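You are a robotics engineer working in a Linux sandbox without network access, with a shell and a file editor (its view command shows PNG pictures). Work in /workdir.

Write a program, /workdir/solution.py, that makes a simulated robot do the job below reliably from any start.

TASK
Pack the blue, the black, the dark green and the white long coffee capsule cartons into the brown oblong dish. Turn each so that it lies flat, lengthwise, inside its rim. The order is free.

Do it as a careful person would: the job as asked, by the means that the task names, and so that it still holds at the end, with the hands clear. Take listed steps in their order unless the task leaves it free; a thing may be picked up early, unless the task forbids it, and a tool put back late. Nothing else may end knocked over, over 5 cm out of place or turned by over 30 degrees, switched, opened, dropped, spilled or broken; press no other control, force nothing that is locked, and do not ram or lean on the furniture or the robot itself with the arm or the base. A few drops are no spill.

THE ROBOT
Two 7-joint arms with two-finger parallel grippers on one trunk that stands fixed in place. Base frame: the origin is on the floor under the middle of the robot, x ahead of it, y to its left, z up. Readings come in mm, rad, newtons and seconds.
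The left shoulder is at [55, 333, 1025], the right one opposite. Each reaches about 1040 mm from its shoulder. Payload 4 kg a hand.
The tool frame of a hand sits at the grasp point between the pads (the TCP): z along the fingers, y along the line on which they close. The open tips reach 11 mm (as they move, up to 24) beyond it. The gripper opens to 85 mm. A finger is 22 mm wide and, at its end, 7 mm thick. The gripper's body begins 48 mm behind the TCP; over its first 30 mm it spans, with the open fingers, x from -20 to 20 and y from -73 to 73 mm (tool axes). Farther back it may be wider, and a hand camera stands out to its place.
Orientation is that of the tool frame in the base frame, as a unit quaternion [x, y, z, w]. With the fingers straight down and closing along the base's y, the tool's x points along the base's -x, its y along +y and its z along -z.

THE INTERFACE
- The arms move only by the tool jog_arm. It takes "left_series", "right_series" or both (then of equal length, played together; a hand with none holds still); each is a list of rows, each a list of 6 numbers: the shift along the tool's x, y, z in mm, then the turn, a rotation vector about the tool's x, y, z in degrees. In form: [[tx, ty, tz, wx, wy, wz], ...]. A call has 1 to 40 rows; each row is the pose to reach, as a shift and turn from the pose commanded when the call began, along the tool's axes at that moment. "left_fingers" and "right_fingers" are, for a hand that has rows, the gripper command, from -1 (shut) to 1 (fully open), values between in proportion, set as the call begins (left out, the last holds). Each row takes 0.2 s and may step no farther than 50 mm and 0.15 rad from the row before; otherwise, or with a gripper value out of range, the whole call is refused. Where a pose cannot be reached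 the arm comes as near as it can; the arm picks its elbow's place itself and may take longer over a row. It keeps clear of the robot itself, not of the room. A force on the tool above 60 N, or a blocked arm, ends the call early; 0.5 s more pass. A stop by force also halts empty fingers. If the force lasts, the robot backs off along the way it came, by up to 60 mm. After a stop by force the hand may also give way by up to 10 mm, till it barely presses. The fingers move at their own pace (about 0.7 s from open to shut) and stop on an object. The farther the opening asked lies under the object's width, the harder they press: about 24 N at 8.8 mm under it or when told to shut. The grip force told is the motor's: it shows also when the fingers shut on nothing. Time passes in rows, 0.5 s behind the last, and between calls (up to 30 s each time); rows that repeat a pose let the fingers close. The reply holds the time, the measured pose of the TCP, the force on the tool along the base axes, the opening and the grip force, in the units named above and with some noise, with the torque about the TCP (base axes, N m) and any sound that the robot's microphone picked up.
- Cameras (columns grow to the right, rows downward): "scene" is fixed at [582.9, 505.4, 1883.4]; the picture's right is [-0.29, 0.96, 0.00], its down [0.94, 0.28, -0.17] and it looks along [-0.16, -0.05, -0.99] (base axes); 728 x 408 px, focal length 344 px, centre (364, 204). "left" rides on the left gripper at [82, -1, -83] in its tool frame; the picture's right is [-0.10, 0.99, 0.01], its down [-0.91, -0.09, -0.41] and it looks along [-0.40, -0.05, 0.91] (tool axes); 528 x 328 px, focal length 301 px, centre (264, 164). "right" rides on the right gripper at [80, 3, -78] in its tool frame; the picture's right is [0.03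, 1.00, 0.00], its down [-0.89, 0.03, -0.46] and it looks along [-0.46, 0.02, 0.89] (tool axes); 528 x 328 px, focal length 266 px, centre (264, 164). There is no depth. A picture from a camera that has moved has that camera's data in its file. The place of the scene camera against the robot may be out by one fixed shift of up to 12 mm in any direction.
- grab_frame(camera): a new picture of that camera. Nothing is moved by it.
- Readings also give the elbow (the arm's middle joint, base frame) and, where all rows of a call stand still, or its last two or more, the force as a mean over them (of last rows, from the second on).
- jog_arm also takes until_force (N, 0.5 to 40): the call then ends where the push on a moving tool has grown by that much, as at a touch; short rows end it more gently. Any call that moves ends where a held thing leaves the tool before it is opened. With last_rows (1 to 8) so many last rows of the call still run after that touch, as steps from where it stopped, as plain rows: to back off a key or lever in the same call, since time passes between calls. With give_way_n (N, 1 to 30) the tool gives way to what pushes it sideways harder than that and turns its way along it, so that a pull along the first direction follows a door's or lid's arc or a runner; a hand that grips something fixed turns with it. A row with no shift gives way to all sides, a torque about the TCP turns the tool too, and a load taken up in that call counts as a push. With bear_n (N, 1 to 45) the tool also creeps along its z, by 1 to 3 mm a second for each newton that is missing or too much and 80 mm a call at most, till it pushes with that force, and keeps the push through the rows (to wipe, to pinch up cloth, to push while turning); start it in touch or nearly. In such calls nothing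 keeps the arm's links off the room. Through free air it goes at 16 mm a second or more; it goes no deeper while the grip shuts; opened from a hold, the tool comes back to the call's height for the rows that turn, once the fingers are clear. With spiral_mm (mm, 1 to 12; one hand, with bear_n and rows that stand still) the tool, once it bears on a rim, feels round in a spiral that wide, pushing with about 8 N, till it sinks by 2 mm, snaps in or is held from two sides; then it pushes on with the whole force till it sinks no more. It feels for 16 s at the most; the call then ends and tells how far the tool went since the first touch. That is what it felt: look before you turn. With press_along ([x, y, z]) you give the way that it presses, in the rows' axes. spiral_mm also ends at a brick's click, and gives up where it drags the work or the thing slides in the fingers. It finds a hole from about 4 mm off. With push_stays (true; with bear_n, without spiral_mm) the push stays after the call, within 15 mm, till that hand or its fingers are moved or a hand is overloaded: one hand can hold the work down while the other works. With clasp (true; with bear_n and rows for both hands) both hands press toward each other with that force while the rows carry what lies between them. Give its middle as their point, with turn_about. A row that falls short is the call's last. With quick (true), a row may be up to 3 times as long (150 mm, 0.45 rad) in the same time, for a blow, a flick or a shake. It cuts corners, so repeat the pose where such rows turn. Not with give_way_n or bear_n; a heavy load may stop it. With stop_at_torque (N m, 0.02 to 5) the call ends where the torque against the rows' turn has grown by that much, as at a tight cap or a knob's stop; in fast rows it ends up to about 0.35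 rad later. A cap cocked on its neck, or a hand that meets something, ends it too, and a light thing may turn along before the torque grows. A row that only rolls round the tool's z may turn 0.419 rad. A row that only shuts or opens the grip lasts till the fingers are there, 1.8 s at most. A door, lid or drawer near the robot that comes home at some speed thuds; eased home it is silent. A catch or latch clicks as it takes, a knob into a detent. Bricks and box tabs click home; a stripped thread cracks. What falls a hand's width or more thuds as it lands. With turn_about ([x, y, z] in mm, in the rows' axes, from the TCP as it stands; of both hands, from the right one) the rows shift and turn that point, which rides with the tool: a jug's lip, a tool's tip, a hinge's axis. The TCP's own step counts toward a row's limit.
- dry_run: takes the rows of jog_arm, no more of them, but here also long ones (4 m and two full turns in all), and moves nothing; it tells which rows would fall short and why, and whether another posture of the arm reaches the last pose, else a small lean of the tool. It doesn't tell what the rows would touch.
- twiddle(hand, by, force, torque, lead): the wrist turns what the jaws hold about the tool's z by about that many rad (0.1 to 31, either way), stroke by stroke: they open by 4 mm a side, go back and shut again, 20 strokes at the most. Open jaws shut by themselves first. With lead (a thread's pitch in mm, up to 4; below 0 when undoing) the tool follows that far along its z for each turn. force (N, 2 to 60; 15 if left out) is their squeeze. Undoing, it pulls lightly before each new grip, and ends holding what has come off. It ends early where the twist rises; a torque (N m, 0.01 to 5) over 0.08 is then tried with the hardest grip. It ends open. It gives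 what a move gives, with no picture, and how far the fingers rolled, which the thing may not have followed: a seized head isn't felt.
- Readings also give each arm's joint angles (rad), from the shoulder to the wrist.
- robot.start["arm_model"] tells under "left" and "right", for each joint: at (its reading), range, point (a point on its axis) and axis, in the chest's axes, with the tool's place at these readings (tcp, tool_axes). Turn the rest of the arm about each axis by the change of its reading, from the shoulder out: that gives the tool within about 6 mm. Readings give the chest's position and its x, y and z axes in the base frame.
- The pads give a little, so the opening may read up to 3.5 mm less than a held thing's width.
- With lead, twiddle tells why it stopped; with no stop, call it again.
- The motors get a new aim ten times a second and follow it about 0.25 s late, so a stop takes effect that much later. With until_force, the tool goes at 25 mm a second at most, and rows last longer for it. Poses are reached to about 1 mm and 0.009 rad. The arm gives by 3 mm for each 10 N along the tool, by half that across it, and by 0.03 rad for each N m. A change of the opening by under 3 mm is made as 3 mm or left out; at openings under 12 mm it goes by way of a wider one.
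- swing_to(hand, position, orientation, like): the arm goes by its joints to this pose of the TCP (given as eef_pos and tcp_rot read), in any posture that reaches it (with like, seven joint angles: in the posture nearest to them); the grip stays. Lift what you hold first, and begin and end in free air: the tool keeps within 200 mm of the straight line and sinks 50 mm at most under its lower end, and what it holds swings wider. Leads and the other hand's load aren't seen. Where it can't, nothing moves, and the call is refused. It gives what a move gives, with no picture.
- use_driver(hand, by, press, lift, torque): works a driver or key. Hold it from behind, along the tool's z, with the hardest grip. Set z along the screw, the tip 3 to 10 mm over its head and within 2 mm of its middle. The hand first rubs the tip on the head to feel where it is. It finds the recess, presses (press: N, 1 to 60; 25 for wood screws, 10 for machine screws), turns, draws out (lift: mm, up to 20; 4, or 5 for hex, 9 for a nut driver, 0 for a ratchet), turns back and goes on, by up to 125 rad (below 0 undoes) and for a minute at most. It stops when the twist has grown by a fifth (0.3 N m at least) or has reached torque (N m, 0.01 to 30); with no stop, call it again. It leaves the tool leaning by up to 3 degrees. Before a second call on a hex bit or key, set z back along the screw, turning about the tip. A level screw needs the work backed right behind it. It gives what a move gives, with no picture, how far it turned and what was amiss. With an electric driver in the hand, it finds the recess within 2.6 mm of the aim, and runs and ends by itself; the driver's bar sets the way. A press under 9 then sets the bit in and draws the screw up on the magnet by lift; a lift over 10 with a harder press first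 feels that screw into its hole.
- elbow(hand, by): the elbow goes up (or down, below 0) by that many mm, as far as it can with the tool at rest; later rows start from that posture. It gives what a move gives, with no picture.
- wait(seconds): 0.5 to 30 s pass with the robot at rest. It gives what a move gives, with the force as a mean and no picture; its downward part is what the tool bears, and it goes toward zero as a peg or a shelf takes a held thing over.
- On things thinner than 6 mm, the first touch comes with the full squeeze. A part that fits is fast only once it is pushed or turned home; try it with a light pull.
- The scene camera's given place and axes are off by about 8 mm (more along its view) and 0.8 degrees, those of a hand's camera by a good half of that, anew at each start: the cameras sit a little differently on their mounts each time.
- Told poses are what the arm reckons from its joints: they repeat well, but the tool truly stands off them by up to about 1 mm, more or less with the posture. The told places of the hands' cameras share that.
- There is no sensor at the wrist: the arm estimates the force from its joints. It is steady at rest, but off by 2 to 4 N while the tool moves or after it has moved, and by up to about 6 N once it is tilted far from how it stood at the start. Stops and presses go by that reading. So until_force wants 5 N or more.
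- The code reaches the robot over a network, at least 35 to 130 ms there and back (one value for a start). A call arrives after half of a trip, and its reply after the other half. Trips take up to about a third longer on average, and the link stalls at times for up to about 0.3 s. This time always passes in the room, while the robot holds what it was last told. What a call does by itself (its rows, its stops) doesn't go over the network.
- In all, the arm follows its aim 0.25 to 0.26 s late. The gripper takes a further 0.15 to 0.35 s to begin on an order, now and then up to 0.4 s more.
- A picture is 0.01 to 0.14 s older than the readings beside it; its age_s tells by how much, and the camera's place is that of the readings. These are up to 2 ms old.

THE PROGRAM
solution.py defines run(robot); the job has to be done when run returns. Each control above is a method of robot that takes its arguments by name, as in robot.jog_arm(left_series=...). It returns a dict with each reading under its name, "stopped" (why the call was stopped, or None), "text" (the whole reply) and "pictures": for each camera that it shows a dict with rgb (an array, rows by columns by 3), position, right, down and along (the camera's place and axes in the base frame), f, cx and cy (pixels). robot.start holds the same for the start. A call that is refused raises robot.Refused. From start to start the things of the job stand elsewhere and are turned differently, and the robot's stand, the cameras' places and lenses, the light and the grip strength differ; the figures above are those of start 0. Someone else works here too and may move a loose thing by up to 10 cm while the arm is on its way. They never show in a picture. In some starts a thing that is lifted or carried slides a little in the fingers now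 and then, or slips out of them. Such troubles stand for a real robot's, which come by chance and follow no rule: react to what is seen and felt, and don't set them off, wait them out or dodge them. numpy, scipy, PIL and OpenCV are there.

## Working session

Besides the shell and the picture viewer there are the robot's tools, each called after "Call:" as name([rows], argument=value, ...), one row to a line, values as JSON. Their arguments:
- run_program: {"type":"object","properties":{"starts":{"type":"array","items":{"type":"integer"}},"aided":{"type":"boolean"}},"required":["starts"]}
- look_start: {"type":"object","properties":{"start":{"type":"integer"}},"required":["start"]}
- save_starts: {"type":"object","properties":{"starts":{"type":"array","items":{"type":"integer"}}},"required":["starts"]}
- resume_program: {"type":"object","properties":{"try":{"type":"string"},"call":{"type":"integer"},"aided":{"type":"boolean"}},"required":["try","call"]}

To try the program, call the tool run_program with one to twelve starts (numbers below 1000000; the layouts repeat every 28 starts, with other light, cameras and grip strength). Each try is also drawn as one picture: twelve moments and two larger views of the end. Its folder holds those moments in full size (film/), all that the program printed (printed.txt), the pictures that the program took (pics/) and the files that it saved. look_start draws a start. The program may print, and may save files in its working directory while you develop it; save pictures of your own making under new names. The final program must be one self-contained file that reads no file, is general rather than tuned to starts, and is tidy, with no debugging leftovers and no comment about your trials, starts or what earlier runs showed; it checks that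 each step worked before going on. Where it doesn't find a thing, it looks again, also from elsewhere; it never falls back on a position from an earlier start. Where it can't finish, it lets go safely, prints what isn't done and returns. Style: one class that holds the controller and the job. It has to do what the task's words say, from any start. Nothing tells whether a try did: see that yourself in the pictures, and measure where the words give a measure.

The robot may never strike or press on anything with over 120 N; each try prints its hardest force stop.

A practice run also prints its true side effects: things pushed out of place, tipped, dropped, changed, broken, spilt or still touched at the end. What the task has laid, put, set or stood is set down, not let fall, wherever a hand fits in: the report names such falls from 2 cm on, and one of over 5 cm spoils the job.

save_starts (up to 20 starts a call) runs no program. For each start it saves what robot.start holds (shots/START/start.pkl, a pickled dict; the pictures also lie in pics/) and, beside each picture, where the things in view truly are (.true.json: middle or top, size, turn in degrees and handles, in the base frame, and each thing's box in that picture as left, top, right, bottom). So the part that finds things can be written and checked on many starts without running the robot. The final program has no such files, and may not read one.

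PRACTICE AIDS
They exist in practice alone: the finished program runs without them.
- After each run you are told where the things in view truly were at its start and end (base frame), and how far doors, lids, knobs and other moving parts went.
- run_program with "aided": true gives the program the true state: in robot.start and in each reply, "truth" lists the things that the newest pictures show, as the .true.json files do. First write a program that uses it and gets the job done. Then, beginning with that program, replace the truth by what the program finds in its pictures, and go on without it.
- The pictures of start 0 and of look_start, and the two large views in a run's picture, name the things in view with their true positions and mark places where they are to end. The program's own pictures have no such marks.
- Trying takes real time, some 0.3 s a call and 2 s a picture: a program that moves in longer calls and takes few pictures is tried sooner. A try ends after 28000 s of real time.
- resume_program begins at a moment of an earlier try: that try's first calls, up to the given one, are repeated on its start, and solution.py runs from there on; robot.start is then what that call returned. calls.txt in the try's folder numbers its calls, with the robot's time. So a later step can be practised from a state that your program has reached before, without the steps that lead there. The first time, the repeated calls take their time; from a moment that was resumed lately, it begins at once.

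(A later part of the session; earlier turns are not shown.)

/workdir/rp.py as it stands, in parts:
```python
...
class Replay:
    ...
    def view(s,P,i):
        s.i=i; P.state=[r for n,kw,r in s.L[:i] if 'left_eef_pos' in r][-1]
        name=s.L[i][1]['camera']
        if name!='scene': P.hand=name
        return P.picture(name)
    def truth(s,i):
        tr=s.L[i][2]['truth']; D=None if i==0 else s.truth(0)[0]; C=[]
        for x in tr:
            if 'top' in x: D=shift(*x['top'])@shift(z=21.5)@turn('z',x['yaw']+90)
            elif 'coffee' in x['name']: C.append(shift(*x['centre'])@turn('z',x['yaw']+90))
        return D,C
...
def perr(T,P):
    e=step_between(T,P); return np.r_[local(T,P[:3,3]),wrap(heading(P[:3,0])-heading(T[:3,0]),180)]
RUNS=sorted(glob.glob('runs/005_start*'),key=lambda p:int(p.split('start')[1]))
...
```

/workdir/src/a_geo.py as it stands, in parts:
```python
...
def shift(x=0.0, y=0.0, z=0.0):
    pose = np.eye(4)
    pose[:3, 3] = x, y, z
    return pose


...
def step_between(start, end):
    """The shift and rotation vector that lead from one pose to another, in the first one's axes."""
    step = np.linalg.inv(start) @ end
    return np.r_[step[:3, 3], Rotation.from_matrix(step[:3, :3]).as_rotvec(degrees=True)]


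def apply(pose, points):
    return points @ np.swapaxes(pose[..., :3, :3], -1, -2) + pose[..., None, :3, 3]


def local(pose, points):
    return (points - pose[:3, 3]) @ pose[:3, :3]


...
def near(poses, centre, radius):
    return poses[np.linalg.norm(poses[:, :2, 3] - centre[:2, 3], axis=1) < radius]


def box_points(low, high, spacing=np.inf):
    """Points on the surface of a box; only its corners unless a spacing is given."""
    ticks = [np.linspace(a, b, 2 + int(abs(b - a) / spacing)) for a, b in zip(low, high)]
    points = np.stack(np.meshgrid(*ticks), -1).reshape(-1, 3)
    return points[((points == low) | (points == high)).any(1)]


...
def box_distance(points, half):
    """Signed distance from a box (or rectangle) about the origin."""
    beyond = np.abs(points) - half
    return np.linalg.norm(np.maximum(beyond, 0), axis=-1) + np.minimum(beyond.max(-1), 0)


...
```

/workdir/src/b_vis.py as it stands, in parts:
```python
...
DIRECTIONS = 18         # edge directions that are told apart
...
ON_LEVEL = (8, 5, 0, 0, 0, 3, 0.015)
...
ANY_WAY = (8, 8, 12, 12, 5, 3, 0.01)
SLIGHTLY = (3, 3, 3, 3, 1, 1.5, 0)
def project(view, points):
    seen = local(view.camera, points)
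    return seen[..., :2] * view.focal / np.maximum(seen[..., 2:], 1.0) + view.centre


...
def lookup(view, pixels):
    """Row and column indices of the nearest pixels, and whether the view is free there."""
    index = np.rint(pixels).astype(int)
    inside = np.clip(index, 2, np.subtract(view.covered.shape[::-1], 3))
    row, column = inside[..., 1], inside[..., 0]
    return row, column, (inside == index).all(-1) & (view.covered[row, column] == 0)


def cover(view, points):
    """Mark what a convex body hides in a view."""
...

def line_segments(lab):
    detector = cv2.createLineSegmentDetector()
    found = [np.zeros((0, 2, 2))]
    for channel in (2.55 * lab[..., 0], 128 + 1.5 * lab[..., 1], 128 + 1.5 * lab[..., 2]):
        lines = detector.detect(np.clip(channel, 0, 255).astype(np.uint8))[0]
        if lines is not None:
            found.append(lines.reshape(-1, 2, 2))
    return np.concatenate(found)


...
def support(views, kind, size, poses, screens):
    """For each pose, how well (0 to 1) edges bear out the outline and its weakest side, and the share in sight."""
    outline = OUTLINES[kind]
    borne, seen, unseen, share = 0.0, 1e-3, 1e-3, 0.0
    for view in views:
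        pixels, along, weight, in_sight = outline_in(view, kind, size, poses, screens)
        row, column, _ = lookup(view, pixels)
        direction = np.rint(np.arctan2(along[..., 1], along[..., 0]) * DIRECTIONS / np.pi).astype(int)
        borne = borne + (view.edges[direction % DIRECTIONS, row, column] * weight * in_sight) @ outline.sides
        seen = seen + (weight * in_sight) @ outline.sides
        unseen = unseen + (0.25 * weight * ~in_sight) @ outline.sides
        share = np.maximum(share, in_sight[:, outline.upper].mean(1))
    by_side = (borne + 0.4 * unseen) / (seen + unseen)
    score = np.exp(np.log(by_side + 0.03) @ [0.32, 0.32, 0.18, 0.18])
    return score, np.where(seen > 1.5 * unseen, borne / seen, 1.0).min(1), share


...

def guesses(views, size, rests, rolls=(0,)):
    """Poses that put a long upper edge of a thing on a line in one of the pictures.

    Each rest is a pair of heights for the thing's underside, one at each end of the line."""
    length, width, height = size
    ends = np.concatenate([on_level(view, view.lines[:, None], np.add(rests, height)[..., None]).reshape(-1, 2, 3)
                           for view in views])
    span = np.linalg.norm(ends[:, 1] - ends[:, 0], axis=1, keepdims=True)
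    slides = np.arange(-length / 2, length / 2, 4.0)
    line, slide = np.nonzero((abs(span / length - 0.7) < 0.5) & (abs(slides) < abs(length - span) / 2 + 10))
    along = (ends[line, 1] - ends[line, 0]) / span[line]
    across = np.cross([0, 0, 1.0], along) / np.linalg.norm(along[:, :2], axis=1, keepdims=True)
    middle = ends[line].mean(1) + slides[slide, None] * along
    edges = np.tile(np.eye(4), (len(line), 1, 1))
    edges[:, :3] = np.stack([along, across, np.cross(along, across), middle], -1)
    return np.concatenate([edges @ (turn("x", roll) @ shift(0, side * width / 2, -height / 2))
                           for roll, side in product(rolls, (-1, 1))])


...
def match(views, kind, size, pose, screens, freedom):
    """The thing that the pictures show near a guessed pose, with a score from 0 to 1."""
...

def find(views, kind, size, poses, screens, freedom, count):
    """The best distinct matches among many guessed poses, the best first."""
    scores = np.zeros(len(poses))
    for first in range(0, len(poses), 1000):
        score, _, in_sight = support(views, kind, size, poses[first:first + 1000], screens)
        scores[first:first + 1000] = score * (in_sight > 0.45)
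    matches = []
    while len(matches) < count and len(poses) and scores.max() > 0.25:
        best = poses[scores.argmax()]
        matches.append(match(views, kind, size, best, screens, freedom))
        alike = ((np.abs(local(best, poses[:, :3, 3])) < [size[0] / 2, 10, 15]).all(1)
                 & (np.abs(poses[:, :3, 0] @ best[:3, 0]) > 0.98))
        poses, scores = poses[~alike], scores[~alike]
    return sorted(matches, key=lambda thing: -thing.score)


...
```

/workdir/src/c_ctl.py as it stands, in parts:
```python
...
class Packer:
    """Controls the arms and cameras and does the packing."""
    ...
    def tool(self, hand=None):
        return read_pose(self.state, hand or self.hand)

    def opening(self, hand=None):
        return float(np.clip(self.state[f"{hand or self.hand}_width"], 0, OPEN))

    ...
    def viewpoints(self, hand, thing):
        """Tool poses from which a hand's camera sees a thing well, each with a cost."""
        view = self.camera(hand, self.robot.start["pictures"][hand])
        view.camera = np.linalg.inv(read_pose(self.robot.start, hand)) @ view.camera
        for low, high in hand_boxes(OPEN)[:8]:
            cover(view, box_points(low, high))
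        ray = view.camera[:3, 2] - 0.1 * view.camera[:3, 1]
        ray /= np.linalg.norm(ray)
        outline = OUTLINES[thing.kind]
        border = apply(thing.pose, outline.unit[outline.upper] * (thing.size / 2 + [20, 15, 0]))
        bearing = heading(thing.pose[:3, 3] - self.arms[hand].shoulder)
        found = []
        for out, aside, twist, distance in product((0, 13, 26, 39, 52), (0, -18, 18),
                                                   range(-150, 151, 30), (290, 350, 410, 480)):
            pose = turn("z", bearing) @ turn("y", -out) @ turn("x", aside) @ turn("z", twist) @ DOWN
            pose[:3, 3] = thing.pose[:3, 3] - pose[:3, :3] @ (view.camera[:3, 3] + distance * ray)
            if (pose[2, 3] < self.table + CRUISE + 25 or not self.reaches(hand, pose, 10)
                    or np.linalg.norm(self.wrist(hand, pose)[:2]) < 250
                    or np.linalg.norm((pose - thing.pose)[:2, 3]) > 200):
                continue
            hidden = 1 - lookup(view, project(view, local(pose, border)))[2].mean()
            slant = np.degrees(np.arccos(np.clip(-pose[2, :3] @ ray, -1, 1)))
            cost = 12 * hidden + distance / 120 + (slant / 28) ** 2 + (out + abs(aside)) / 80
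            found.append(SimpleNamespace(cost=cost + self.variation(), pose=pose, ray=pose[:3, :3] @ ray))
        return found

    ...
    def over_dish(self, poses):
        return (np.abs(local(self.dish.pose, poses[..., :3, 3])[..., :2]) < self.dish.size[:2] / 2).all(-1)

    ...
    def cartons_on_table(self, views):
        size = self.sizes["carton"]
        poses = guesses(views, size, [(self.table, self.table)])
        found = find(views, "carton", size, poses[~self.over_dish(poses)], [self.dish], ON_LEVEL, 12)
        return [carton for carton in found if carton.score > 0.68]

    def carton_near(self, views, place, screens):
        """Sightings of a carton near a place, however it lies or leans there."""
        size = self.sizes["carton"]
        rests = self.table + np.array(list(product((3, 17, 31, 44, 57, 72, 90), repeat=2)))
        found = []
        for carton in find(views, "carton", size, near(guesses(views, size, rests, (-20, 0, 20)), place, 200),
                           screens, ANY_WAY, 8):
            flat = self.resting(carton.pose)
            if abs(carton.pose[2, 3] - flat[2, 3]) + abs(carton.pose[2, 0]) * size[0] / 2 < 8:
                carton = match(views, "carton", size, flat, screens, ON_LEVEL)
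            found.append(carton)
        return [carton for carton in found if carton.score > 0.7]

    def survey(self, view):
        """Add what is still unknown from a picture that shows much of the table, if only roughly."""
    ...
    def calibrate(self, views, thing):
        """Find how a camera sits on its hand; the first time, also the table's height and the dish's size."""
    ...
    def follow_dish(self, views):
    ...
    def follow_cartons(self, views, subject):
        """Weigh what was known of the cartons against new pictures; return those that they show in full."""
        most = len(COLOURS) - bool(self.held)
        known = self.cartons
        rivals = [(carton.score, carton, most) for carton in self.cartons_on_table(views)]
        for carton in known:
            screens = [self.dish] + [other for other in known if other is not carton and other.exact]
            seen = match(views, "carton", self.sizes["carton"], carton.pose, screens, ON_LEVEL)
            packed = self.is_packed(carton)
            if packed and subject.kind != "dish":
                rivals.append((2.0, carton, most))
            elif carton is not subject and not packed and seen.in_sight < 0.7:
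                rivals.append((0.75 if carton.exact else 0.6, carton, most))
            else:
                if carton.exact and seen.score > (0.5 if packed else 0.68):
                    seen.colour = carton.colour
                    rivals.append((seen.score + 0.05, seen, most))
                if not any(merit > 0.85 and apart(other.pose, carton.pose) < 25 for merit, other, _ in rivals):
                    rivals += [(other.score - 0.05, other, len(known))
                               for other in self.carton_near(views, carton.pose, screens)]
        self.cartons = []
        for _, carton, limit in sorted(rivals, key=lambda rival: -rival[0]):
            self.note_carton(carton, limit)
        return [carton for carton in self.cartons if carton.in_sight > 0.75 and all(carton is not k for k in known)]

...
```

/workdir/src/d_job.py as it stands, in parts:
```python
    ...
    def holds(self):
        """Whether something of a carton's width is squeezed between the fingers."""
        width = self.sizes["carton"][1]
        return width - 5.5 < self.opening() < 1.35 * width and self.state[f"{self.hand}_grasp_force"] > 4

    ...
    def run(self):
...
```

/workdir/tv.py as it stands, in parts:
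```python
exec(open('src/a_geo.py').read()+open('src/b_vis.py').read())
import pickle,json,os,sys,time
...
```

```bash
        carton = min(due, key=lambda carton: apart(carton.pose, sought.pose), default=None)
        if not carton or apart(carton.pose, sought.pose) > 130:
            raise RuntimeError("a carton is not where it was seen")
        plan = self.plan(hand, carton, 4) or self.plan(hand, carton, 0)
        if not plan:
            raise RuntimeError(f"the fingers can't get at the {carton.colour} carton")
        plan.action(plan)

    def find_missing(self):
        """Look for the things that aren't known: by the scene camera and, with nothing else to do, from elsewhere."""
        idle = not self.loose()
        if not (idle and self.setbacks):
            self.survey(self.overview if self.overview and self.knows_dish() else self.picture("scene"))
        if not self.knows_dish() or self.dish.exact and not self.loose():
            self.search()

    def step(self):
        """Do what is due next; tell whether all cartons were seen to be packed."""
        if self.held:
            self.put_back()
        if not self.knows_dish():
            self.find_missing()
            if not self.knows_dish():
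                raise RuntimeError("the dish is not to be seen")
        main = self.nearer_hand(self.dish.pose)
        if not self.dish.exact:
            at_hand = self.hand in self.mounts and self.viewpoints(self.hand, self.dish)
            self.look(self.hand if at_hand else main, self.dish)
        if len(self.cartons) < len(COLOURS):
            self.find_missing()
        cartons = self.loose()
        if not cartons and len(self.cartons) < len(COLOURS):
            self.cartons.append(SimpleNamespace(kind="carton", colour="missing", size=self.sizes["carton"],
                                                pose=self.resting(self.dish.pose), exact=False))
            raise RuntimeError("a carton is not to be seen on the table; it may lie in the dish")
        if not cartons:
            return True
        if self.slots(cartons[0]) or not self.lies_on_table(cartons[0]):
            self.fetch(cartons)
        elif self.hand != main:
            self.look(main, self.dish)
        else:
            self.make_room()
        return False

    def finish(self):
        """Set down what is still held, draw the hand back and tell how things stand."""
        with suppress(RuntimeError, self.robot.Refused):
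            if self.held:
                self.move(shift(z=self.table - self.tool()[2, 3]) @ self.tool(), until_force=6)
                self.release()
            if self.hand:
                self.park(self.hand)
        packed = [carton.colour for carton in self.cartons if self.is_packed(carton)]
        if len(packed) == len(COLOURS):
            print("Done: all four cartons lie flat and lengthwise in the dish.")
        else:
            print("Not done. Cartons not packed:", ", ".join(colour for colour in COLOURS if colour not in packed))

    def run(self):
        for _ in range(MOST_STEPS):
            try:
                if self.step():
                    break
            except (RuntimeError, self.robot.Refused) as trouble:
                print(f"Setback: {trouble}.")
                self.setbacks += 1
                if self.setbacks >= MOST_SETBACKS:
                    break
                if self.dish:
                    self.dish.exact = False
        self.finish()
EOF
cat > src/e_end.py <<'EOF'


def run(robot):
    Packer(robot).run()
EOF
sed -i 's/^from itertools import/from contextlib import suppress\nfrom itertools import/' src/a_geo.py
cat > t5.py <<'EOF'
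# scene survey on the saved starts
from rp import *
import json
class S:
    def __init__(s,k): s.start=pickle.load(open(f'shots/{k}/start.pkl','rb'))
    def grab_frame(s,camera): return s.start
for k in sorted(map(int,os.listdir('shots'))):
    P=Packer(S(k)); t=json.load(open(f'shots/{k}/pics/000_scene.true.json'))['things']; t0=time.time()
    v=P.picture('scene'); size=P.sizes['dish']
    x=[x for x in t if 'top' in x][0]; D=shift(*x['top'])@shift(z=21.5)@turn('z',x['yaw']+90)
    f=find([v],'dish',size,guesses([v],size,[(760,760)]),[],ON_LEVEL,3)
    o='%2d '%k+' '.join('%.2f(%3d)'%(d.score,apart(d.pose,D)) for d in f)+' |'
    P.table=D[2,3]-27.5; P.dish=SimpleNamespace(kind='dish',size=size,pose=D,score=1,exact=True); P.survey(v)
    tr=[np.array(x['centre']) for x in t if 'coffee' in x['name']]
    for c in P.cartons: o+=' %.2f(%2d)%s'%(c.score,min(np.linalg.norm(x-c.pose[:3,3]) for x in tr),c.colour[:3])
    print(o,'' if len({c.colour for c in P.cartons})==4 else '<<<','%.1fs'%(time.time()-t0))
EOF
python3 t5.py
```

```text
 0 0.90( 11) 0.87( 12) 0.56( 24) | 0.96( 3)blu 0.94( 2)dar 0.94( 4)whi 0.88( 7)bla  5.5s
 1 0.93(  9) 0.91( 14) 0.73( 11) | 1.00( 5)whi 0.97( 6)blu 0.92( 4)dar 0.86( 3)bla  3.1s
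 2 0.91( 14) 0.63( 18) 0.56(569) | 0.98( 0)blu 0.96( 0)whi 0.95( 1)dar 0.87( 3)bla  4.3s
 3 0.96( 15) 0.88( 25) 0.61(  3) | 0.98( 0)blu 0.97( 1)dar 0.94( 5)whi 0.84( 3)bla  2.9s
 4 0.69( 15) 0.61(  8) 0.46(487) | 0.95( 2)dar 0.94( 0)whi 0.91( 2)bla 0.84( 0)blu  2.2s
 5 0.85( 31) 0.77( 26) 0.73( 21) | 0.97( 9)blu 0.92(11)whi 0.92( 7)dar 0.78( 7)whi <<< 5.0s
 6 0.89(  7) 0.88(  7) 0.51( 26) | 0.99( 5)whi 0.95( 6)blu 0.94( 5)dar 0.89( 3)bla  4.3s
 7 0.88( 27) 0.86( 28) 0.85( 28) | 0.98( 4)blu 0.93( 0)whi 0.89( 1)dar 0.84( 0)bla  5.4s
 8 0.92( 11) 0.67( 22) 0.58( 14) | 0.96( 4)blu 0.93( 5)dar 0.92( 5)whi 0.80( 6)bla  4.9s
 9 0.89( 12) 0.88( 12) 0.52(610) | 0.96( 6)whi 0.92( 3)blu 0.89( 4)bla 0.79( 4)dar  5.4s
10 0.91( 40) 0.88( 41) 0.59(517) | 0.95( 5)dar 0.87( 1)bla 0.86( 1)blu <<< 5.7s
11 0.93( 10) 0.82( 12) 0.56(436) | 0.96(14)blu 0.93(15)dar 0.91(10)whi 0.85(10)bla  1.8s
12 0.83( 11) 0.77( 19) 0.42( 11) | 0.96( 8)whi 0.94( 4)dar 0.94(16)blu <<< 4.9s
13 0.86(  7) 0.86(  7) 0.52(472) | 0.98( 4)whi 0.95( 3)blu 0.93( 1)dar 0.82( 6)bla  3.6s
14 0.96( 11) 0.92( 14) 0.82( 12) | 0.99( 5)whi 0.98( 6)blu <<< 2.3s
15 0.92( 11) 0.59(558) 0.49( 30) | 0.97( 4)blu 0.96( 5)whi 0.95( 3)dar 0.91( 5)bla  5.2s
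16 0.86( 20) 0.60(447) 0.56(474) | 0.99( 3)whi 0.98( 3)blu 0.85( 3)bla <<< 4.4s
17 0.83( 33) 0.76( 38) 0.63( 20) | 0.98( 5)blu 0.94( 2)whi 0.92( 7)dar 0.80( 4)bla  4.5s
18 0.95( 19) 0.63(470) 0.61( 16) | 0.99( 6)blu 0.92( 4)dar 0.87( 5)bla 0.69( 4)whi  2.1s
19 0.92( 13) 0.91( 12) 0.55( 24) | 0.97( 2)whi 0.95( 2)blu 0.94( 3)dar 0.88( 3)bla  3.6s
20 0.89( 12) 0.59( 25) 0.51(696) | 0.97( 0)blu 0.91( 0)dar 0.86( 0)bla 0.77( 0)whi  2.6s
21 0.81( 15) 0.79( 18) 0.52(425) | 0.96( 5)dar 0.96( 2)blu 0.95( 8)whi 0.92( 8)bla  3.1s
22 0.96(  7) 0.96(  7) 0.66( 29) | 1.00( 4)whi 0.96( 2)blu 0.94( 4)dar 0.86( 3)bla  3.5s
23 0.96( 16) 0.80( 19) 0.53(622) | 0.97( 4)dar 0.95( 7)blu 0.94( 6)whi 0.87( 5)bla  3.5s
24 0.90( 23) 0.78( 16) 0.53(664) | 0.93( 2)dar 0.92( 7)blu 0.88( 4)whi 0.80( 6)bla  4.5s
25 0.91( 16) 0.62( 22) 0.44( 14) | 0.94( 1)whi 0.94( 2)dar 0.91( 2)bla 0.83( 1)blu  2.1s
26 0.90( 14) 0.60( 12) 0.58( 24) | 0.95( 2)blu 0.94( 2)whi 0.93( 3)dar 0.84( 2)bla  4.9s
27 0.92( 17) 0.74( 23) 0.58( 22) | 0.96( 8)blu 0.94( 5)dar 0.88( 1)bla 0.88( 9)whi  4.1s
28 0.92(  9) 0.91(  9) 0.63(498) | 0.96( 5)dar 0.96( 5)whi 0.95( 3)blu 0.88( 3)bla  6.0s
29 0.87(  5) 0.55(576) 0.54(607) | 0.96( 9)blu 0.96( 6)whi 0.91( 7)bla 0.86( 5)dar  3.6s
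30 0.88( 14) 0.88( 14) 0.60(587) | 0.99( 4)blu 0.96( 2)dar 0.94( 2)whi 0.88( 2)bla  4.1s
31 0.87(  9) 0.87( 10) 0.87( 10) | 0.94( 4)whi 0.89( 4)dar 0.86( 3)bla 0.83( 3)blu  5.2s
32 0.96(  6) 0.75(  3) 0.60(528) | 0.99( 1)blu 0.96( 1)whi 0.95( 2)dar 0.89( 1)bla  2.1s
33 0.91( 29) 0.90( 29) 0.66( 28) | 0.97( 7)whi 0.97( 9)blu 0.94( 6)dar 0.79( 7)bla  4.0s
43 0.92( 14) 0.89( 18) 0.69(  7) | 0.96( 3)whi 0.95( 2)dar 0.94( 1)blu 0.81( 2)bla  4.1s
45 0.94(  6) 0.65( 18) 0.58( 14) | 0.99( 4)whi 0.97( 4)blu 0.95( 5)dar 0.77( 6)bla  4.6s
61 0.93( 19) 0.59( 30) 0.52(243) | 0.98( 1)blu 0.95( 1)dar 0.93( 0)whi 0.92( 0)bla  3.6s
71 0.64( 25) 0.50(498) 0.49(439) | 0.90( 1)dar 0.80( 4)bla <<< 3.5s
73 0.86(  8) 0.78(  5) 0.67( 20) | 0.99( 0)blu 0.96( 2)whi 0.94( 3)dar 0.76( 1)bla  4.8s
89 0.94(  8) 0.62(450) 0.52(441) | 0.95( 6)blu 0.94( 2)dar 0.91( 3)whi 0.82( 6)bla  3.5s
```

```bash
cd /workdir && top -bn1 | head -12; cat > t6.py <<'EOF'
from rp import *
import cProfile,pstats
R=Replay(RUNS[0]); P=Packer(R); v=R.view(P,11); D,C=R.truth(11)
P.dish=SimpleNamespace(kind='dish',size=P.sizes['dish'],pose=D,score=1,exact=True); P.table=D[2,3]-27.5
print(len(guesses([v],P.sizes['dish'],[(760,760)])),len(guesses([v],P.sizes['carton'],[(760,760)])))
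cProfile.run('P.survey(v)','/tmp/p'); pstats.Stats('/tmp/p').sort_stats('tottime').print_stats(8)
v=R.view(P,73); t=time.time()
rests = P.table + np.array(list(product((3, 17, 31, 44, 57, 72, 90), repeat=2)))
print(len(near(guesses([v], P.sizes['carton'], rests, (-20, 0, 20)), D, 200)),time.time()-t)
EOF
python3 t6.py
```

```text
top - 09:28:07 up  1:42,  0 users,  load average: 0.80, 0.42, 0.26
Tasks: 71 total, 1 running, 70 sleep, 0 d-sleep, 0 stopped, 0 zombie
%Cpu(s):  2.4 us,  0.0 sy,  0.0 ni, 97.6 id,  0.0 wa,  0.0 hi,  0.0 si,  0.0 st 
MiB Mem :   3987.2 total,   3514.9 free,    353.5 used,    339.5 buff/cache     
MiB Swap:      0.0 total,      0.0 free,      0.0 used.   3633.7 avail Mem 

  PID USER      PR  NI    VIRT    RES    SHR S  %CPU  %MEM     TIME+ COMMAND
    1 root      10 -10   65112  13184  10120 S   0.0   0.3   0:13.77 process_a+
    2 root      20   0       0      0      0 S   0.0   0.0   0:00.00 kthreadd
    3 root      20   0       0      0      0 S   0.0   0.0   0:00.00 pool_work+
    4 root       0 -20       0      0      0 I   0.0   0.0   0:00.00 kworker/R+
    5 root       0 -20       0      0      0 I   0.0   0.0   0:00.00 kworker/R+
27968 31108
Mon Jan  4 09:28:11 2027    /tmp/p

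         25190 function calls in 2.609 seconds

   Ordered by: internal time
   List reduced from 200 to 8 due to restriction <8>

   ncalls  tottime  percall  cumtime  percall filename:lineno(function)
     1247    0.906    0.001    0.906    0.001 {method 'reduce' of 'numpy.ufunc' objects}
      104    0.318    0.003    1.175    0.011 <string>:276(behind_dish)
      104    0.242    0.002    0.728    0.007 <string>:268(behind_box)
      310    0.228    0.001    0.382    0.001 <string>:192(project)
      468    0.197    0.000    0.197    0.000 <string>:77(local)
       74    0.165    0.002    2.494    0.034 <string>:308(support)
      418    0.131    0.000    0.133    0.000 <string>:73(apply)
      104    0.107    0.001    2.140    0.021 <string>:285(outline_in)


1376622 0.7392244338989258
```

```bash
cd /workdir && python3 - <<'EOF'
s=open('src/b_vis.py').read()
a=s.index('def find('); b=s.index('    matches = []')
s=s[:a]+'''def glance(views, size, poses):
    """A quick rating of many poses, by a few points on the four upper edges."""
    unit = np.array([(x, y, 1) for y in (-1, 1) for x in (-0.75, 0, 0.75)]
                    + [(x, y, 1) for x in (-1, 1) for y in (-0.5, 0, 0.5)])
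    by_side = 0.1
    for view in views:
        pixels = project(view, apply(poses, unit * size / 2)).reshape(-1, 4, 3, 2)
        row, column, in_sight = lookup(view, pixels)
        evidence = view.edges[direction_of(pixels[:, :, 2:] - pixels[:, :, :1]), row, column]
        by_side = by_side + np.where(in_sight, evidence, 0.3) @ np.ones(3) / (3 * len(views))
    return by_side.prod(1)


def find(views, kind, size, poses, screens, freedom, count):
    """The best distinct matches among many guessed poses, the best first."""
    if not len(poses):
        return []
    ratings = np.concatenate([glance(views, size, part) for part in np.array_split(poses, 1 + len(poses) // 5000)])
    poses = poses[np.argsort(-ratings)[:3000]]
    scores, _, in_sight = support(views, kind, size, poses, screens)
    scores *= in_sight > 0.45
'''+s[b:]
s=s.replace('''        direction = np.rint(np.arctan2(along[..., 1], along[..., 0]) * DIRECTIONS / np.pi).astype(int)
        borne = borne + (view.edges[direction % DIRECTIONS, row, column] * weight''','''        borne = borne + (view.edges[direction_of(along), row, column] * weight''')
s=s.replace('''def line_segments(''','''def direction_of(vectors):
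    return np.rint(np.arctan2(vectors[..., 1], vectors[..., 0]) * DIRECTIONS / np.pi).astype(int) % DIRECTIONS


def line_segments(''')
s=s.replace("def guesses(views, size, rests, rolls=(0,)):","def guesses(views, size, rests, rolls=(0,), shortest=0.2):")
s=s.replace('''    line, slide = np.nonzero((abs(span / length - 0.7) < 0.5) & (abs(slides) < abs(length - span) / 2 + 10))''','''    fits = (span > shortest * length) & (span < 1.2 * length)
    line, slide = np.nonzero(fits & (abs(slides) < abs(length - span) / 2 + 10))''')
open('src/b_vis.py','w').write(s)
s=open('src/c_ctl.py').read()
s=s.replace('''        found = []
        for carton in find(views, "carton", size, near(guesses(views, size, rests, (-20, 0, 20)), place, 200),
                           screens, ANY_WAY, 8):
''','''        poses = near(guesses(views, size, rests, rolls=(-20, 0, 20), shortest=0.4), place, 200)
        for other in others:
            poses = poses[box_distance(local(other.pose, poses[:, :3, 3]), other.size / 2) > 10]
        screens, found = [self.dish] + others, []
        for carton in find(views, "carton", size, poses, screens, ANY_WAY, 10):
''').replace("def carton_near(self, views, place, screens):","def carton_near(self, views, place, others):").replace('''"""Sightings of a carton near a place, however it lies or leans there."""''','''"""Sightings of a carton near a place, however it lies or leans there among the others."""''')
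s=s.replace('''        rivals = [(carton.score, carton, most) for carton in self.cartons_on_table(views)]
''','''        on_table = self.cartons_on_table(views)
        rivals = [(carton.score, carton, most) for carton in on_table]
''').replace('''            screens = [self.dish] + [other for other in known if other is not carton and other.exact]
            seen = match(views, "carton", self.sizes["carton"], carton.pose, screens, ON_LEVEL)''','''            others = [other for other in known if other is not carton and other.exact]
            seen = match(views, "carton", self.sizes["carton"], carton.pose, [self.dish] + others, ON_LEVEL)''').replace('''                    rivals += [(other.score - 0.05, other, len(known))
                               for other in self.carton_near(views, carton.pose, screens)]''','''                    others += [other for other in on_table if other.score > 0.85]
                    rivals += [(other.score - 0.05, other, len(known))
                               for other in self.carton_near(views, carton.pose, others)]''')
open('src/c_ctl.py','w').write(s)
EOF
python3 t5.py
cat > t7.py <<'EOF'
# calibration, in-dish scores, ghosts and close checks on the logged runs
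from rp import *
def T(kind,pose,P): return SimpleNamespace(kind=kind,size=P.sizes[kind],pose=pose,exact=True,score=1,colour='x')
for path in RUNS:
    R=Replay(path); P=Packer(R); D,C=R.truth(R.pics[0]); P.dish=T('dish',shift(20,10)@D,P)
    views=[R.view(P,i) for i in R.pics[:4]]; t=time.time()
    P.calibrate(views,P.dish); P.follow_dish(views)
    print(path,perr(D,P.dish.pose),P.dish.size,round(P.dish.score,2),round(time.time()-t,1))
    dz=shift(z=P.dish.pose[2,3]-D[2,3]); o=[];c=[]
    for i in R.pics[4:]:
        if R.L[i][1]['camera'] not in P.mounts: continue
        v=R.view(P,i); _,C=R.truth(i); tool=P.tool()
        P.cartons=[T('carton',dz@p,P) for p in C if p[2,3]<P.table+32]
        if P.opening()>80:
            if np.linalg.norm(project(v,D[:3,3])-v.centre)>60: continue
            P.follow_dish([v]); P.dish.exact=True; s='  D%.2f(%.0f)'%(P.dish.score,np.hypot(*perr(D,P.dish.pose)[:2]))
            for k in filter(P.is_packed,P.cartons):
                m=match([v],'carton',k.size,shift(2,-2)@k.pose,[P.dish]+[x for x in P.cartons if x is not k],ON_LEVEL)
                s+=' %.2f(%.0f)'%(m.score,np.hypot(*perr(k.pose,m.pose)[:2]))
            t=time.time(); g=P.carton_near([v],D,P.cartons); s+=' G'+','.join('%.2f'%x.score for x in g[:2])+' %.0fs'%(time.time()-t); o.append(s)
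        else:
            held=[p for p in C if p[2,3]>P.table+32]
            if held and P.holds():
                cover(v,apply(held[0],box_points(-np.array([134,22,22.]),np.array([134,22,22.]),20.)))
            if P.over_dish(tool): th=P.dish
            elif not P.holds(): th=min(P.cartons,key=lambda k:box_distance(local(k.pose,tool[:3,3]),k.size/2))
            else: continue
            s=' '+th.kind[0]
            for off in ((0,0),(0,9),(25,0)):
                pose=th.pose@shift(*off)
                m=match([v],th.kind,th.size,pose,[x for x in [P.dish]+P.cartons if x is not th],SLIGHTLY); st=step_between(pose,m.pose)
                ok=m.weakest_side>.4 and np.hypot(*st[:2])<5 and abs(st[5])<2.5
                s+=('%.2f/%.0f/%.0f'%(m.weakest_side,np.hypot(*st[:2]),abs(st[5]))+('' if ok else '!!!')) if off==(0,0) else '-Y'[int(ok)]
            c.append(s)
    print('\n'.join(o)); print(' ',''.join(c))
EOF
python3 t7.py
```

```text
 0 0.90( 11) 0.87( 12) 0.56( 24) | 0.96( 3)blu 0.94( 2)dar 0.94( 4)whi 0.88( 7)bla  1.1s
 1 0.93(  9) 0.91( 14) 0.73( 11) | 1.00( 5)whi 0.97( 6)blu 0.92( 4)dar 0.86( 3)bla  0.9s
 2 0.91( 14) 0.63( 18) 0.56(569) | 0.98( 0)blu 0.96( 0)whi 0.95( 1)dar 0.87( 3)bla  1.0s
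 3 0.96( 15) 0.88( 25) 0.61(  3) | 0.98( 0)blu 0.97( 1)dar 0.94( 5)whi 0.84( 3)bla  0.9s
 4 0.69( 15) 0.61(  8) 0.46(487) | 0.95( 2)dar 0.94( 0)whi 0.91( 2)bla 0.84( 0)blu  0.9s
 5 0.85( 31) 0.77( 26) 0.73( 21) | 0.97( 9)blu 0.92(11)whi 0.92( 7)dar 0.78( 7)whi <<< 1.0s
 6 0.89(  7) 0.88(  7) 0.51( 26) | 0.99( 5)whi 0.95( 6)blu 0.94( 5)dar 0.89( 3)bla  1.0s
 7 0.88( 27) 0.86( 28) 0.85( 28) | 0.98( 4)blu 0.93( 0)whi 0.89( 1)dar 0.84( 0)bla  1.0s
 8 0.92( 11) 0.67( 22) 0.58( 14) | 0.96( 4)blu 0.93( 5)dar 0.92( 5)whi 0.80( 6)bla  1.0s
 9 0.89( 12) 0.88( 12) 0.52(610) | 0.96( 6)whi 0.92( 3)blu 0.89( 4)bla 0.79( 4)dar  1.0s
10 0.91( 40) 0.88( 41) 0.59(517) | 0.95( 5)dar 0.87( 1)bla 0.86( 1)blu <<< 1.1s
11 0.93( 10) 0.82( 12) 0.56(436) | 0.96(14)blu 0.93(15)dar 0.91(10)whi 0.85(10)bla  0.9s
12 0.83( 11) 0.77( 19) 0.42( 11) | 0.96( 8)whi 0.94( 4)dar 0.94(16)blu <<< 1.0s
13 0.86(  7) 0.86(  7) 0.52(472) | 0.98( 4)whi 0.95( 3)blu 0.93( 1)dar 0.82( 6)bla  0.9s
14 0.96( 11) 0.92( 14) 0.82( 12) | 0.99( 5)whi 0.98( 6)blu <<< 0.9s
15 0.92( 11) 0.59(558) 0.49( 30) | 0.97( 4)blu 0.96( 5)whi 0.95( 3)dar 0.91( 5)bla  1.0s
16 0.86( 20) 0.60(447) 0.56(474) | 0.99( 3)whi 0.98( 3)blu 0.85( 3)bla <<< 1.0s
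17 0.83( 33) 0.76( 38) 0.63( 20) | 0.98( 5)blu 0.94( 2)whi 0.92( 7)dar 0.80( 4)bla  1.0s
18 0.95( 19) 0.63(470) 0.61( 16) | 0.99( 6)blu 0.92( 4)dar 0.87( 5)bla 0.69( 4)whi  0.9s
19 0.92( 13) 0.91( 12) 0.55( 24) | 0.97( 2)whi 0.95( 2)blu 0.94( 3)dar 0.88( 3)bla  0.9s
20 0.89( 12) 0.59( 25) 0.51(696) | 0.97( 0)blu 0.91( 0)dar 0.86( 0)bla 0.77( 0)whi  0.9s
21 0.81( 15) 0.79( 18) 0.52(425) | 0.96( 5)dar 0.96( 2)blu 0.95( 8)whi 0.92( 8)bla  0.9s
22 0.96(  7) 0.96(  7) 0.66( 29) | 1.00( 4)whi 0.96( 2)blu 0.94( 4)dar 0.86( 3)bla  0.9s
23 0.96( 16) 0.80( 19) 0.53(622) | 0.97( 4)dar 0.95( 7)blu 0.94( 6)whi 0.87( 5)bla  1.0s
24 0.90( 23) 0.78( 16) 0.53(664) | 0.93( 2)dar 0.92( 7)blu 0.88( 4)whi 0.80( 6)bla  1.0s
25 0.91( 16) 0.62( 22) 0.44( 14) | 0.94( 1)whi 0.94( 2)dar 0.91( 2)bla 0.83( 1)blu  0.9s
26 0.90( 14) 0.60( 12) 0.58( 24) | 0.95( 2)blu 0.94( 2)whi 0.93( 3)dar 0.84( 2)bla  1.0s
27 0.92( 17) 0.74( 23) 0.58( 22) | 0.96( 8)blu 0.94( 5)dar 0.88( 1)bla 0.88( 9)whi  0.9s
28 0.92(  9) 0.91(  9) 0.63(498) | 0.96( 5)dar 0.96( 5)whi 0.95( 3)blu 0.88( 3)bla  1.0s
29 0.87(  5) 0.55(576) 0.54(607) | 0.96( 9)blu 0.96( 6)whi 0.91( 7)bla 0.86( 5)dar  0.9s
30 0.88( 14) 0.88( 14) 0.60(587) | 0.99( 4)blu 0.96( 2)dar 0.94( 2)whi 0.88( 2)bla  1.0s
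31 0.87(  9) 0.87( 10) 0.87( 10) | 0.94( 4)whi 0.89( 4)dar 0.86( 3)bla 0.83( 3)blu  1.0s
32 0.96(  6) 0.75(  3) 0.60(528) | 0.99( 1)blu 0.96( 1)whi 0.95( 2)dar 0.89( 1)bla  0.9s
33 0.91( 29) 0.90( 29) 0.66( 28) | 0.97( 7)whi 0.97( 9)blu 0.94( 6)dar 0.79( 7)bla  1.0s
43 0.92( 14) 0.89( 18) 0.69(  7) | 0.96( 3)whi 0.95( 2)dar 0.94( 1)blu 0.81( 2)bla  1.0s
45 0.94(  6) 0.65( 18) 0.58( 14) | 0.99( 4)whi 0.97( 4)blu 0.95( 5)dar 0.77( 6)bla  1.0s
61 0.93( 19) 0.59( 30) 0.52(243) | 0.98( 1)blu 0.95( 1)dar 0.93( 0)whi 0.92( 0)bla  1.0s
71 0.64( 25) 0.50(498) 0.49(439) | 0.90( 1)dar 0.80( 4)bla <<< 1.0s
73 0.86(  8) 0.78(  5) 0.67( 20) | 0.99( 0)blu 0.96( 2)whi 0.94( 3)dar 0.76( 1)bla  1.0s
89 0.94(  8) 0.62(450) 0.52(441) | 0.95( 6)blu 0.94( 2)dar 0.91( 3)whi 0.82( 6)bla  0.9s
runs/005_start1 [ 0.3 -1.2  1.4  0.6] [298.  218.2  55. ] 0.93 1.3
  D0.94(1) 0.98(2) G0.90,0.87 1s
  D0.94(1) 0.92(1) 0.99(2) G0.93,0.93 1s
  D0.93(1) 0.93(2) 0.88(2) G0.92,0.82 1s
  D0.92(1) 0.92(2) 0.97(1) 0.89(3) G0.90,0.81 1s
  D0.93(1) 0.88(2) 0.96(2) 0.89(3) G0.88,0.88 1s
  D0.92(1) 0.85(2) 0.95(2) 0.89(3) 0.94(1) G0.90,0.87 1s
   c0.99/1/0-- d0.70/0/1-Y c0.88/1/0-- d0.74/0/0-Y d0.54/0/1-Y c0.96/1/1-- d0.72/0/0-Y d0.42/2/2-Y c0.99/2/0-- d0.69/0/1YY
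runs/005_start2 [ 0.2  1.3 -0.3  0.2] [300. 220.  55.] 0.96 1.2
  D0.94(2) 0.91(1) G0.87,0.85 1s
  D0.93(1) 0.95(2) 0.91(2) G0.94,0.92 1s
  D0.92(2) 0.96(1) 0.90(0) G0.92,0.91 1s
  D0.91(2) 0.97(2) 0.99(1) 0.91(1) G0.92,0.92 1s
  D0.92(1) 0.86(2) 0.99(2) 0.90(1) G0.87,0.82 1s
  D0.92(1) 0.88(2) 0.96(2) 0.99(2) 0.88(1) G0.92,0.90 1s
   c0.96/0/0-Y d0.91/0/0YY c0.91/2/0-- d0.87/0/0-Y d0.77/0/0-Y c0.97/1/0-- d0.81/0/0-Y d0.81/1/0-Y c0.98/0/0YY d0.90/1/0YY
runs/005_start3 [-1.2  0.  -0.5 -0.1] [300.8 220.8  55. ] 0.95 1.2
  D0.93(1) 1.01(1) G0.82,0.76 1s
  D0.94(1) 0.99(1) G0.94,0.92 1s
  D0.95(1) 0.98(1) 0.88(1) G0.92,0.92 1s
  D0.93(1) 0.88(2) 0.93(0) G0.87,0.86 1s
  D0.95(2) 0.95(1) 1.00(1) 0.88(1) G0.94,0.87 1s
  D0.96(2) 0.88(1) 1.01(1) 0.89(1) G0.93,0.88 1s
  D0.94(1) 0.89(1) 0.95(1) 0.85(1) 0.90(1) G0.97,0.93 1s
   c0.95/1/0-- d0.92/0/0-Y c0.97/0/0-Y c0.99/1/0-Y c0.99/0/0-Y d0.81/1/0-Y d0.75/1/0-Y c0.98/0/0-Y d0.89/0/0-Y d0.81/0/0YY c0.71/0/0-Y d0.81/1/1YY
runs/005_start5 [ 2.3 -2.5 -1.  -0.4] [302.4 221.3  55. ] 0.88 1.3
  D0.86(3) 0.88(2) G0.74,0.73 1s
  D0.90(3) 0.98(2) 0.94(2) G0.82,0.75 1s
  D0.91(3) 0.99(1) 0.86(2) G0.95,0.89 1s
  D0.91(3) 0.94(1) 0.99(2) 0.86(2) G0.94,0.86 1s
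  D0.92(3) 0.98(1) 0.98(1) 0.88(2) G0.96,0.95 1s
   c0.96/1/0-- d0.77/1/0-- c0.98/1/0-Y d0.79/0/0-Y d0.86/1/0-Y c0.93/2/0-- d0.86/0/0-Y d0.89/1/0-Y
runs/005_start6 [-0.7 -0.3  0.1  0.4] [298.4 218.9  55. ] 0.91 1.2
  D0.94(1) 0.90(1) G0.86,0.84 1s
  D0.92(1) 0.69(1) 0.84(1) G0.85,0.84 1s
  D0.92(1) 0.76(1) 0.89(1) G0.86,0.81 1s
  D0.92(1) 0.84(1) 0.87(1) 0.59(1) G0.92,0.84 1s
  D0.92(1) 0.83(0) 0.87(1) 0.67(2) G0.80,0.80 1s
  D0.92(1) 0.87(1) 0.98(2) 0.87(1) 0.69(2) G0.95,0.89 1s
   c0.98/1/0-- d0.82/1/0-Y c0.93/1/0-- d0.84/0/0-Y d0.80/1/0-Y c0.98/1/0-Y d0.87/0/0-Y d0.79/1/0-Y c0.97/1/0-- d0.95/1/0YY
runs/005_start7 [-0.7  1.4 -2.2 -0.5] [300.9 220.3  55. ] 0.92 1.3
  D0.91(1) 0.94(2) G0.91,0.90 1s
  D0.90(1) 0.92(2) 0.96(1) G0.88,0.88 1s
  D0.91(1) 0.83(2) 0.88(1) G0.90,0.90 1s
  D0.90(3) 0.92(1) 0.83(2) 0.88(1) G0.89,0.87 1s
  D0.90(1) 0.93(0) 0.84(1) 0.89(0) G0.89,0.84 1s
  D0.90(1) 0.92(2) 0.83(1) 1.01(1) 0.90(2) G1.00,0.99 1s
   c0.99/1/1-- d0.72/1/0-Y c0.97/0/1-- d0.77/1/0YY d0.77/1/0-Y c0.83/1/1-- d0.79/1/0-Y d0.75/1/0-Y c0.98/0/1-Y d0.96/1/0-Y
runs/005_start11 [ 1.6  0.9 -0.   0.2] [301.3 221.4  55. ] 0.9 1.2
  D0.94(2) 0.95(2) G0.94,0.93 1s
  D0.84(2) 0.94(0) G0.85,0.82 1s
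  D0.92(2) 0.96(1) 0.94(1) G0.94,0.94 1s
  D0.92(2) 0.80(1) 0.96(1) G0.94,0.93 1s
  D0.92(2) 0.87(1) 0.82(2) 0.98(2) G0.94,0.93 1s
  D0.93(2) 0.94(1) 0.81(1) 0.87(1) G0.93,0.89 1s
  D0.93(2) 0.94(1) 0.81(1) 0.87(2) 0.71(1) G0.93,0.92 1s
   c0.98/1/0-Y d0.90/1/0-Y c0.99/0/0-Y c0.99/0/0-Y d0.72/0/0-Y d0.60/1/1-Y c0.93/1/0-- d0.81/2/0-Y d0.84/1/0-Y c0.95/1/1-Y d0.84/0/1YY
runs/005_start15 [ 0.7 -1.8 -0.5  0.2] [300.9 220.3  55. ] 0.93 1.3
  D0.94(2) 0.92(1) G0.92,0.89 1s
  D0.93(2) 0.93(1) 0.96(1) G0.92,0.90 1s
  D0.92(2) 0.77(2) 0.98(2) G0.94,0.93 1s
  D0.93(2) 0.77(2) 0.98(2) 0.99(1) G0.95,0.94 1s
  D0.92(2) 0.78(2) 0.92(3) 1.00(2) G1.00,0.93 1s
   c0.73/0/0-Y d0.95/0/0-Y c0.98/1/0-Y d0.86/0/0-Y d0.71/0/0-Y c0.98/0/1-- d0.83/0/0-Y d0.71/0/0-Y c0.80/1/0--
runs/005_start17 [ 0.8 -0.3  2.8  0.5] [299.6 220.1  55. ] 0.94 1.2
  D0.93(1) 0.92(2) G0.91,0.86 1s
  D0.90(1) 0.89(1) G0.95,0.90 1s
  D0.89(1) 0.97(1) 0.91(0) G0.95,0.92 1s
  D0.90(1) 0.99(1) 0.90(1) G0.97,0.95 1s
  D0.90(1) 0.96(2) 0.98(1) 0.88(1) G0.97,0.95 1s
  D0.90(1) 0.96(1) 0.86(1) 0.89(1) G0.92,0.92 1s
  D0.91(1) 0.91(1) 0.96(1) 0.83(1) 0.90(0) G0.91,0.87 1s
   c0.99/1/0-Y d0.68/0/0-Y d0.86/1/1-Y c0.97/1/0-Y d0.83/0/0-Y d0.90/0/0-Y c0.96/1/0-Y d0.83/0/0-Y d0.88/1/1-Y c0.82/0/0-Y d0.88/0/0-Y
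runs/005_start20 [ 0.8 -1.3 -0.1 -0.2] [302.9 221.5  55. ] 0.85 1.2
  D0.89(1) 0.97(1) G0.97,0.90 1s
  D0.89(1) 0.89(1) 0.98(0) G0.96,0.91 1s
  D0.88(1) 0.97(2) 0.89(2) G0.95,0.95 1s
  D0.87(1) 0.72(0) 0.97(2) 0.89(2) G0.94,0.88 1s
  D0.87(1) 0.86(1) 0.86(2) 0.89(2) G0.92,0.89 1s
  D0.83(2) 0.85(0) 0.87(1) 0.84(2) G0.84,0.80 1s
  D0.83(1) 0.83(0) 0.87(1) 0.84(2) G0.85,0.84 1s
  D0.82(1) 0.84(1) 0.88(1) 0.84(2) G0.84,0.80 1s
   c0.95/0/0-- d0.83/0/0-- c0.89/0/0-- d0.76/0/0-- d0.56/0/0-Y c0.86/1/0-Y d0.80/0/0-Y d0.79/0/0-Y c0.64/1/0-- c0.65/2/0-- c0.60/2/0-- c0.75/2/0--
runs/005_start21 [ 0.7 -0.  -0.3  0.1] [298.8 219.4  55. ] 0.9 1.2
  D0.87(1) 0.93(0) G0.94,0.92 1s
  D0.87(1) 0.93(0) 0.97(1) G0.94,0.90 1s
  D0.87(1) 0.85(0) 0.94(1) G0.96,0.95 1s
  D0.85(1) 0.85(1) 0.93(1) 0.89(0) G0.92,0.92 1s
  D0.86(1) 0.86(0) 0.84(1) 0.86(1) G0.88,0.85 1s
  D0.86(1) 0.91(1) 0.86(0) 0.83(1) 0.86(1) G0.88,0.86 1s
   c0.96/0/0-Y d0.87/1/1-Y c0.97/0/0-Y d0.69/0/0-Y d0.66/0/0-Y c0.97/1/0-- d0.91/1/1-Y d0.64/1/0-Y c0.78/1/0-Y d0.90/0/0YY
runs/005_start24 [ 1.1  0.5 -0.7  0. ] [299.  219.5  55. ] 0.92 1.2
  D0.90(1) 0.95(1) G0.93,0.92 1s
  D0.92(2) 0.87(2) 0.98(2) G0.97,0.89 1s
  D0.93(2) 0.91(2) 1.00(0) G0.97,0.85 1s
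  D0.91(2) 0.89(2) 0.99(1) 0.95(1) G0.90,0.88 1s
  D0.92(2) 0.93(1) 0.99(0) 0.93(0) G0.85,0.75 1s
   c0.98/0/0-- d0.70/1/1-Y c0.84/2/1-- d0.80/1/1-Y d0.68/1/0-Y c0.99/1/1-- d0.79/0/1YY d0.71/1/1-Y
```

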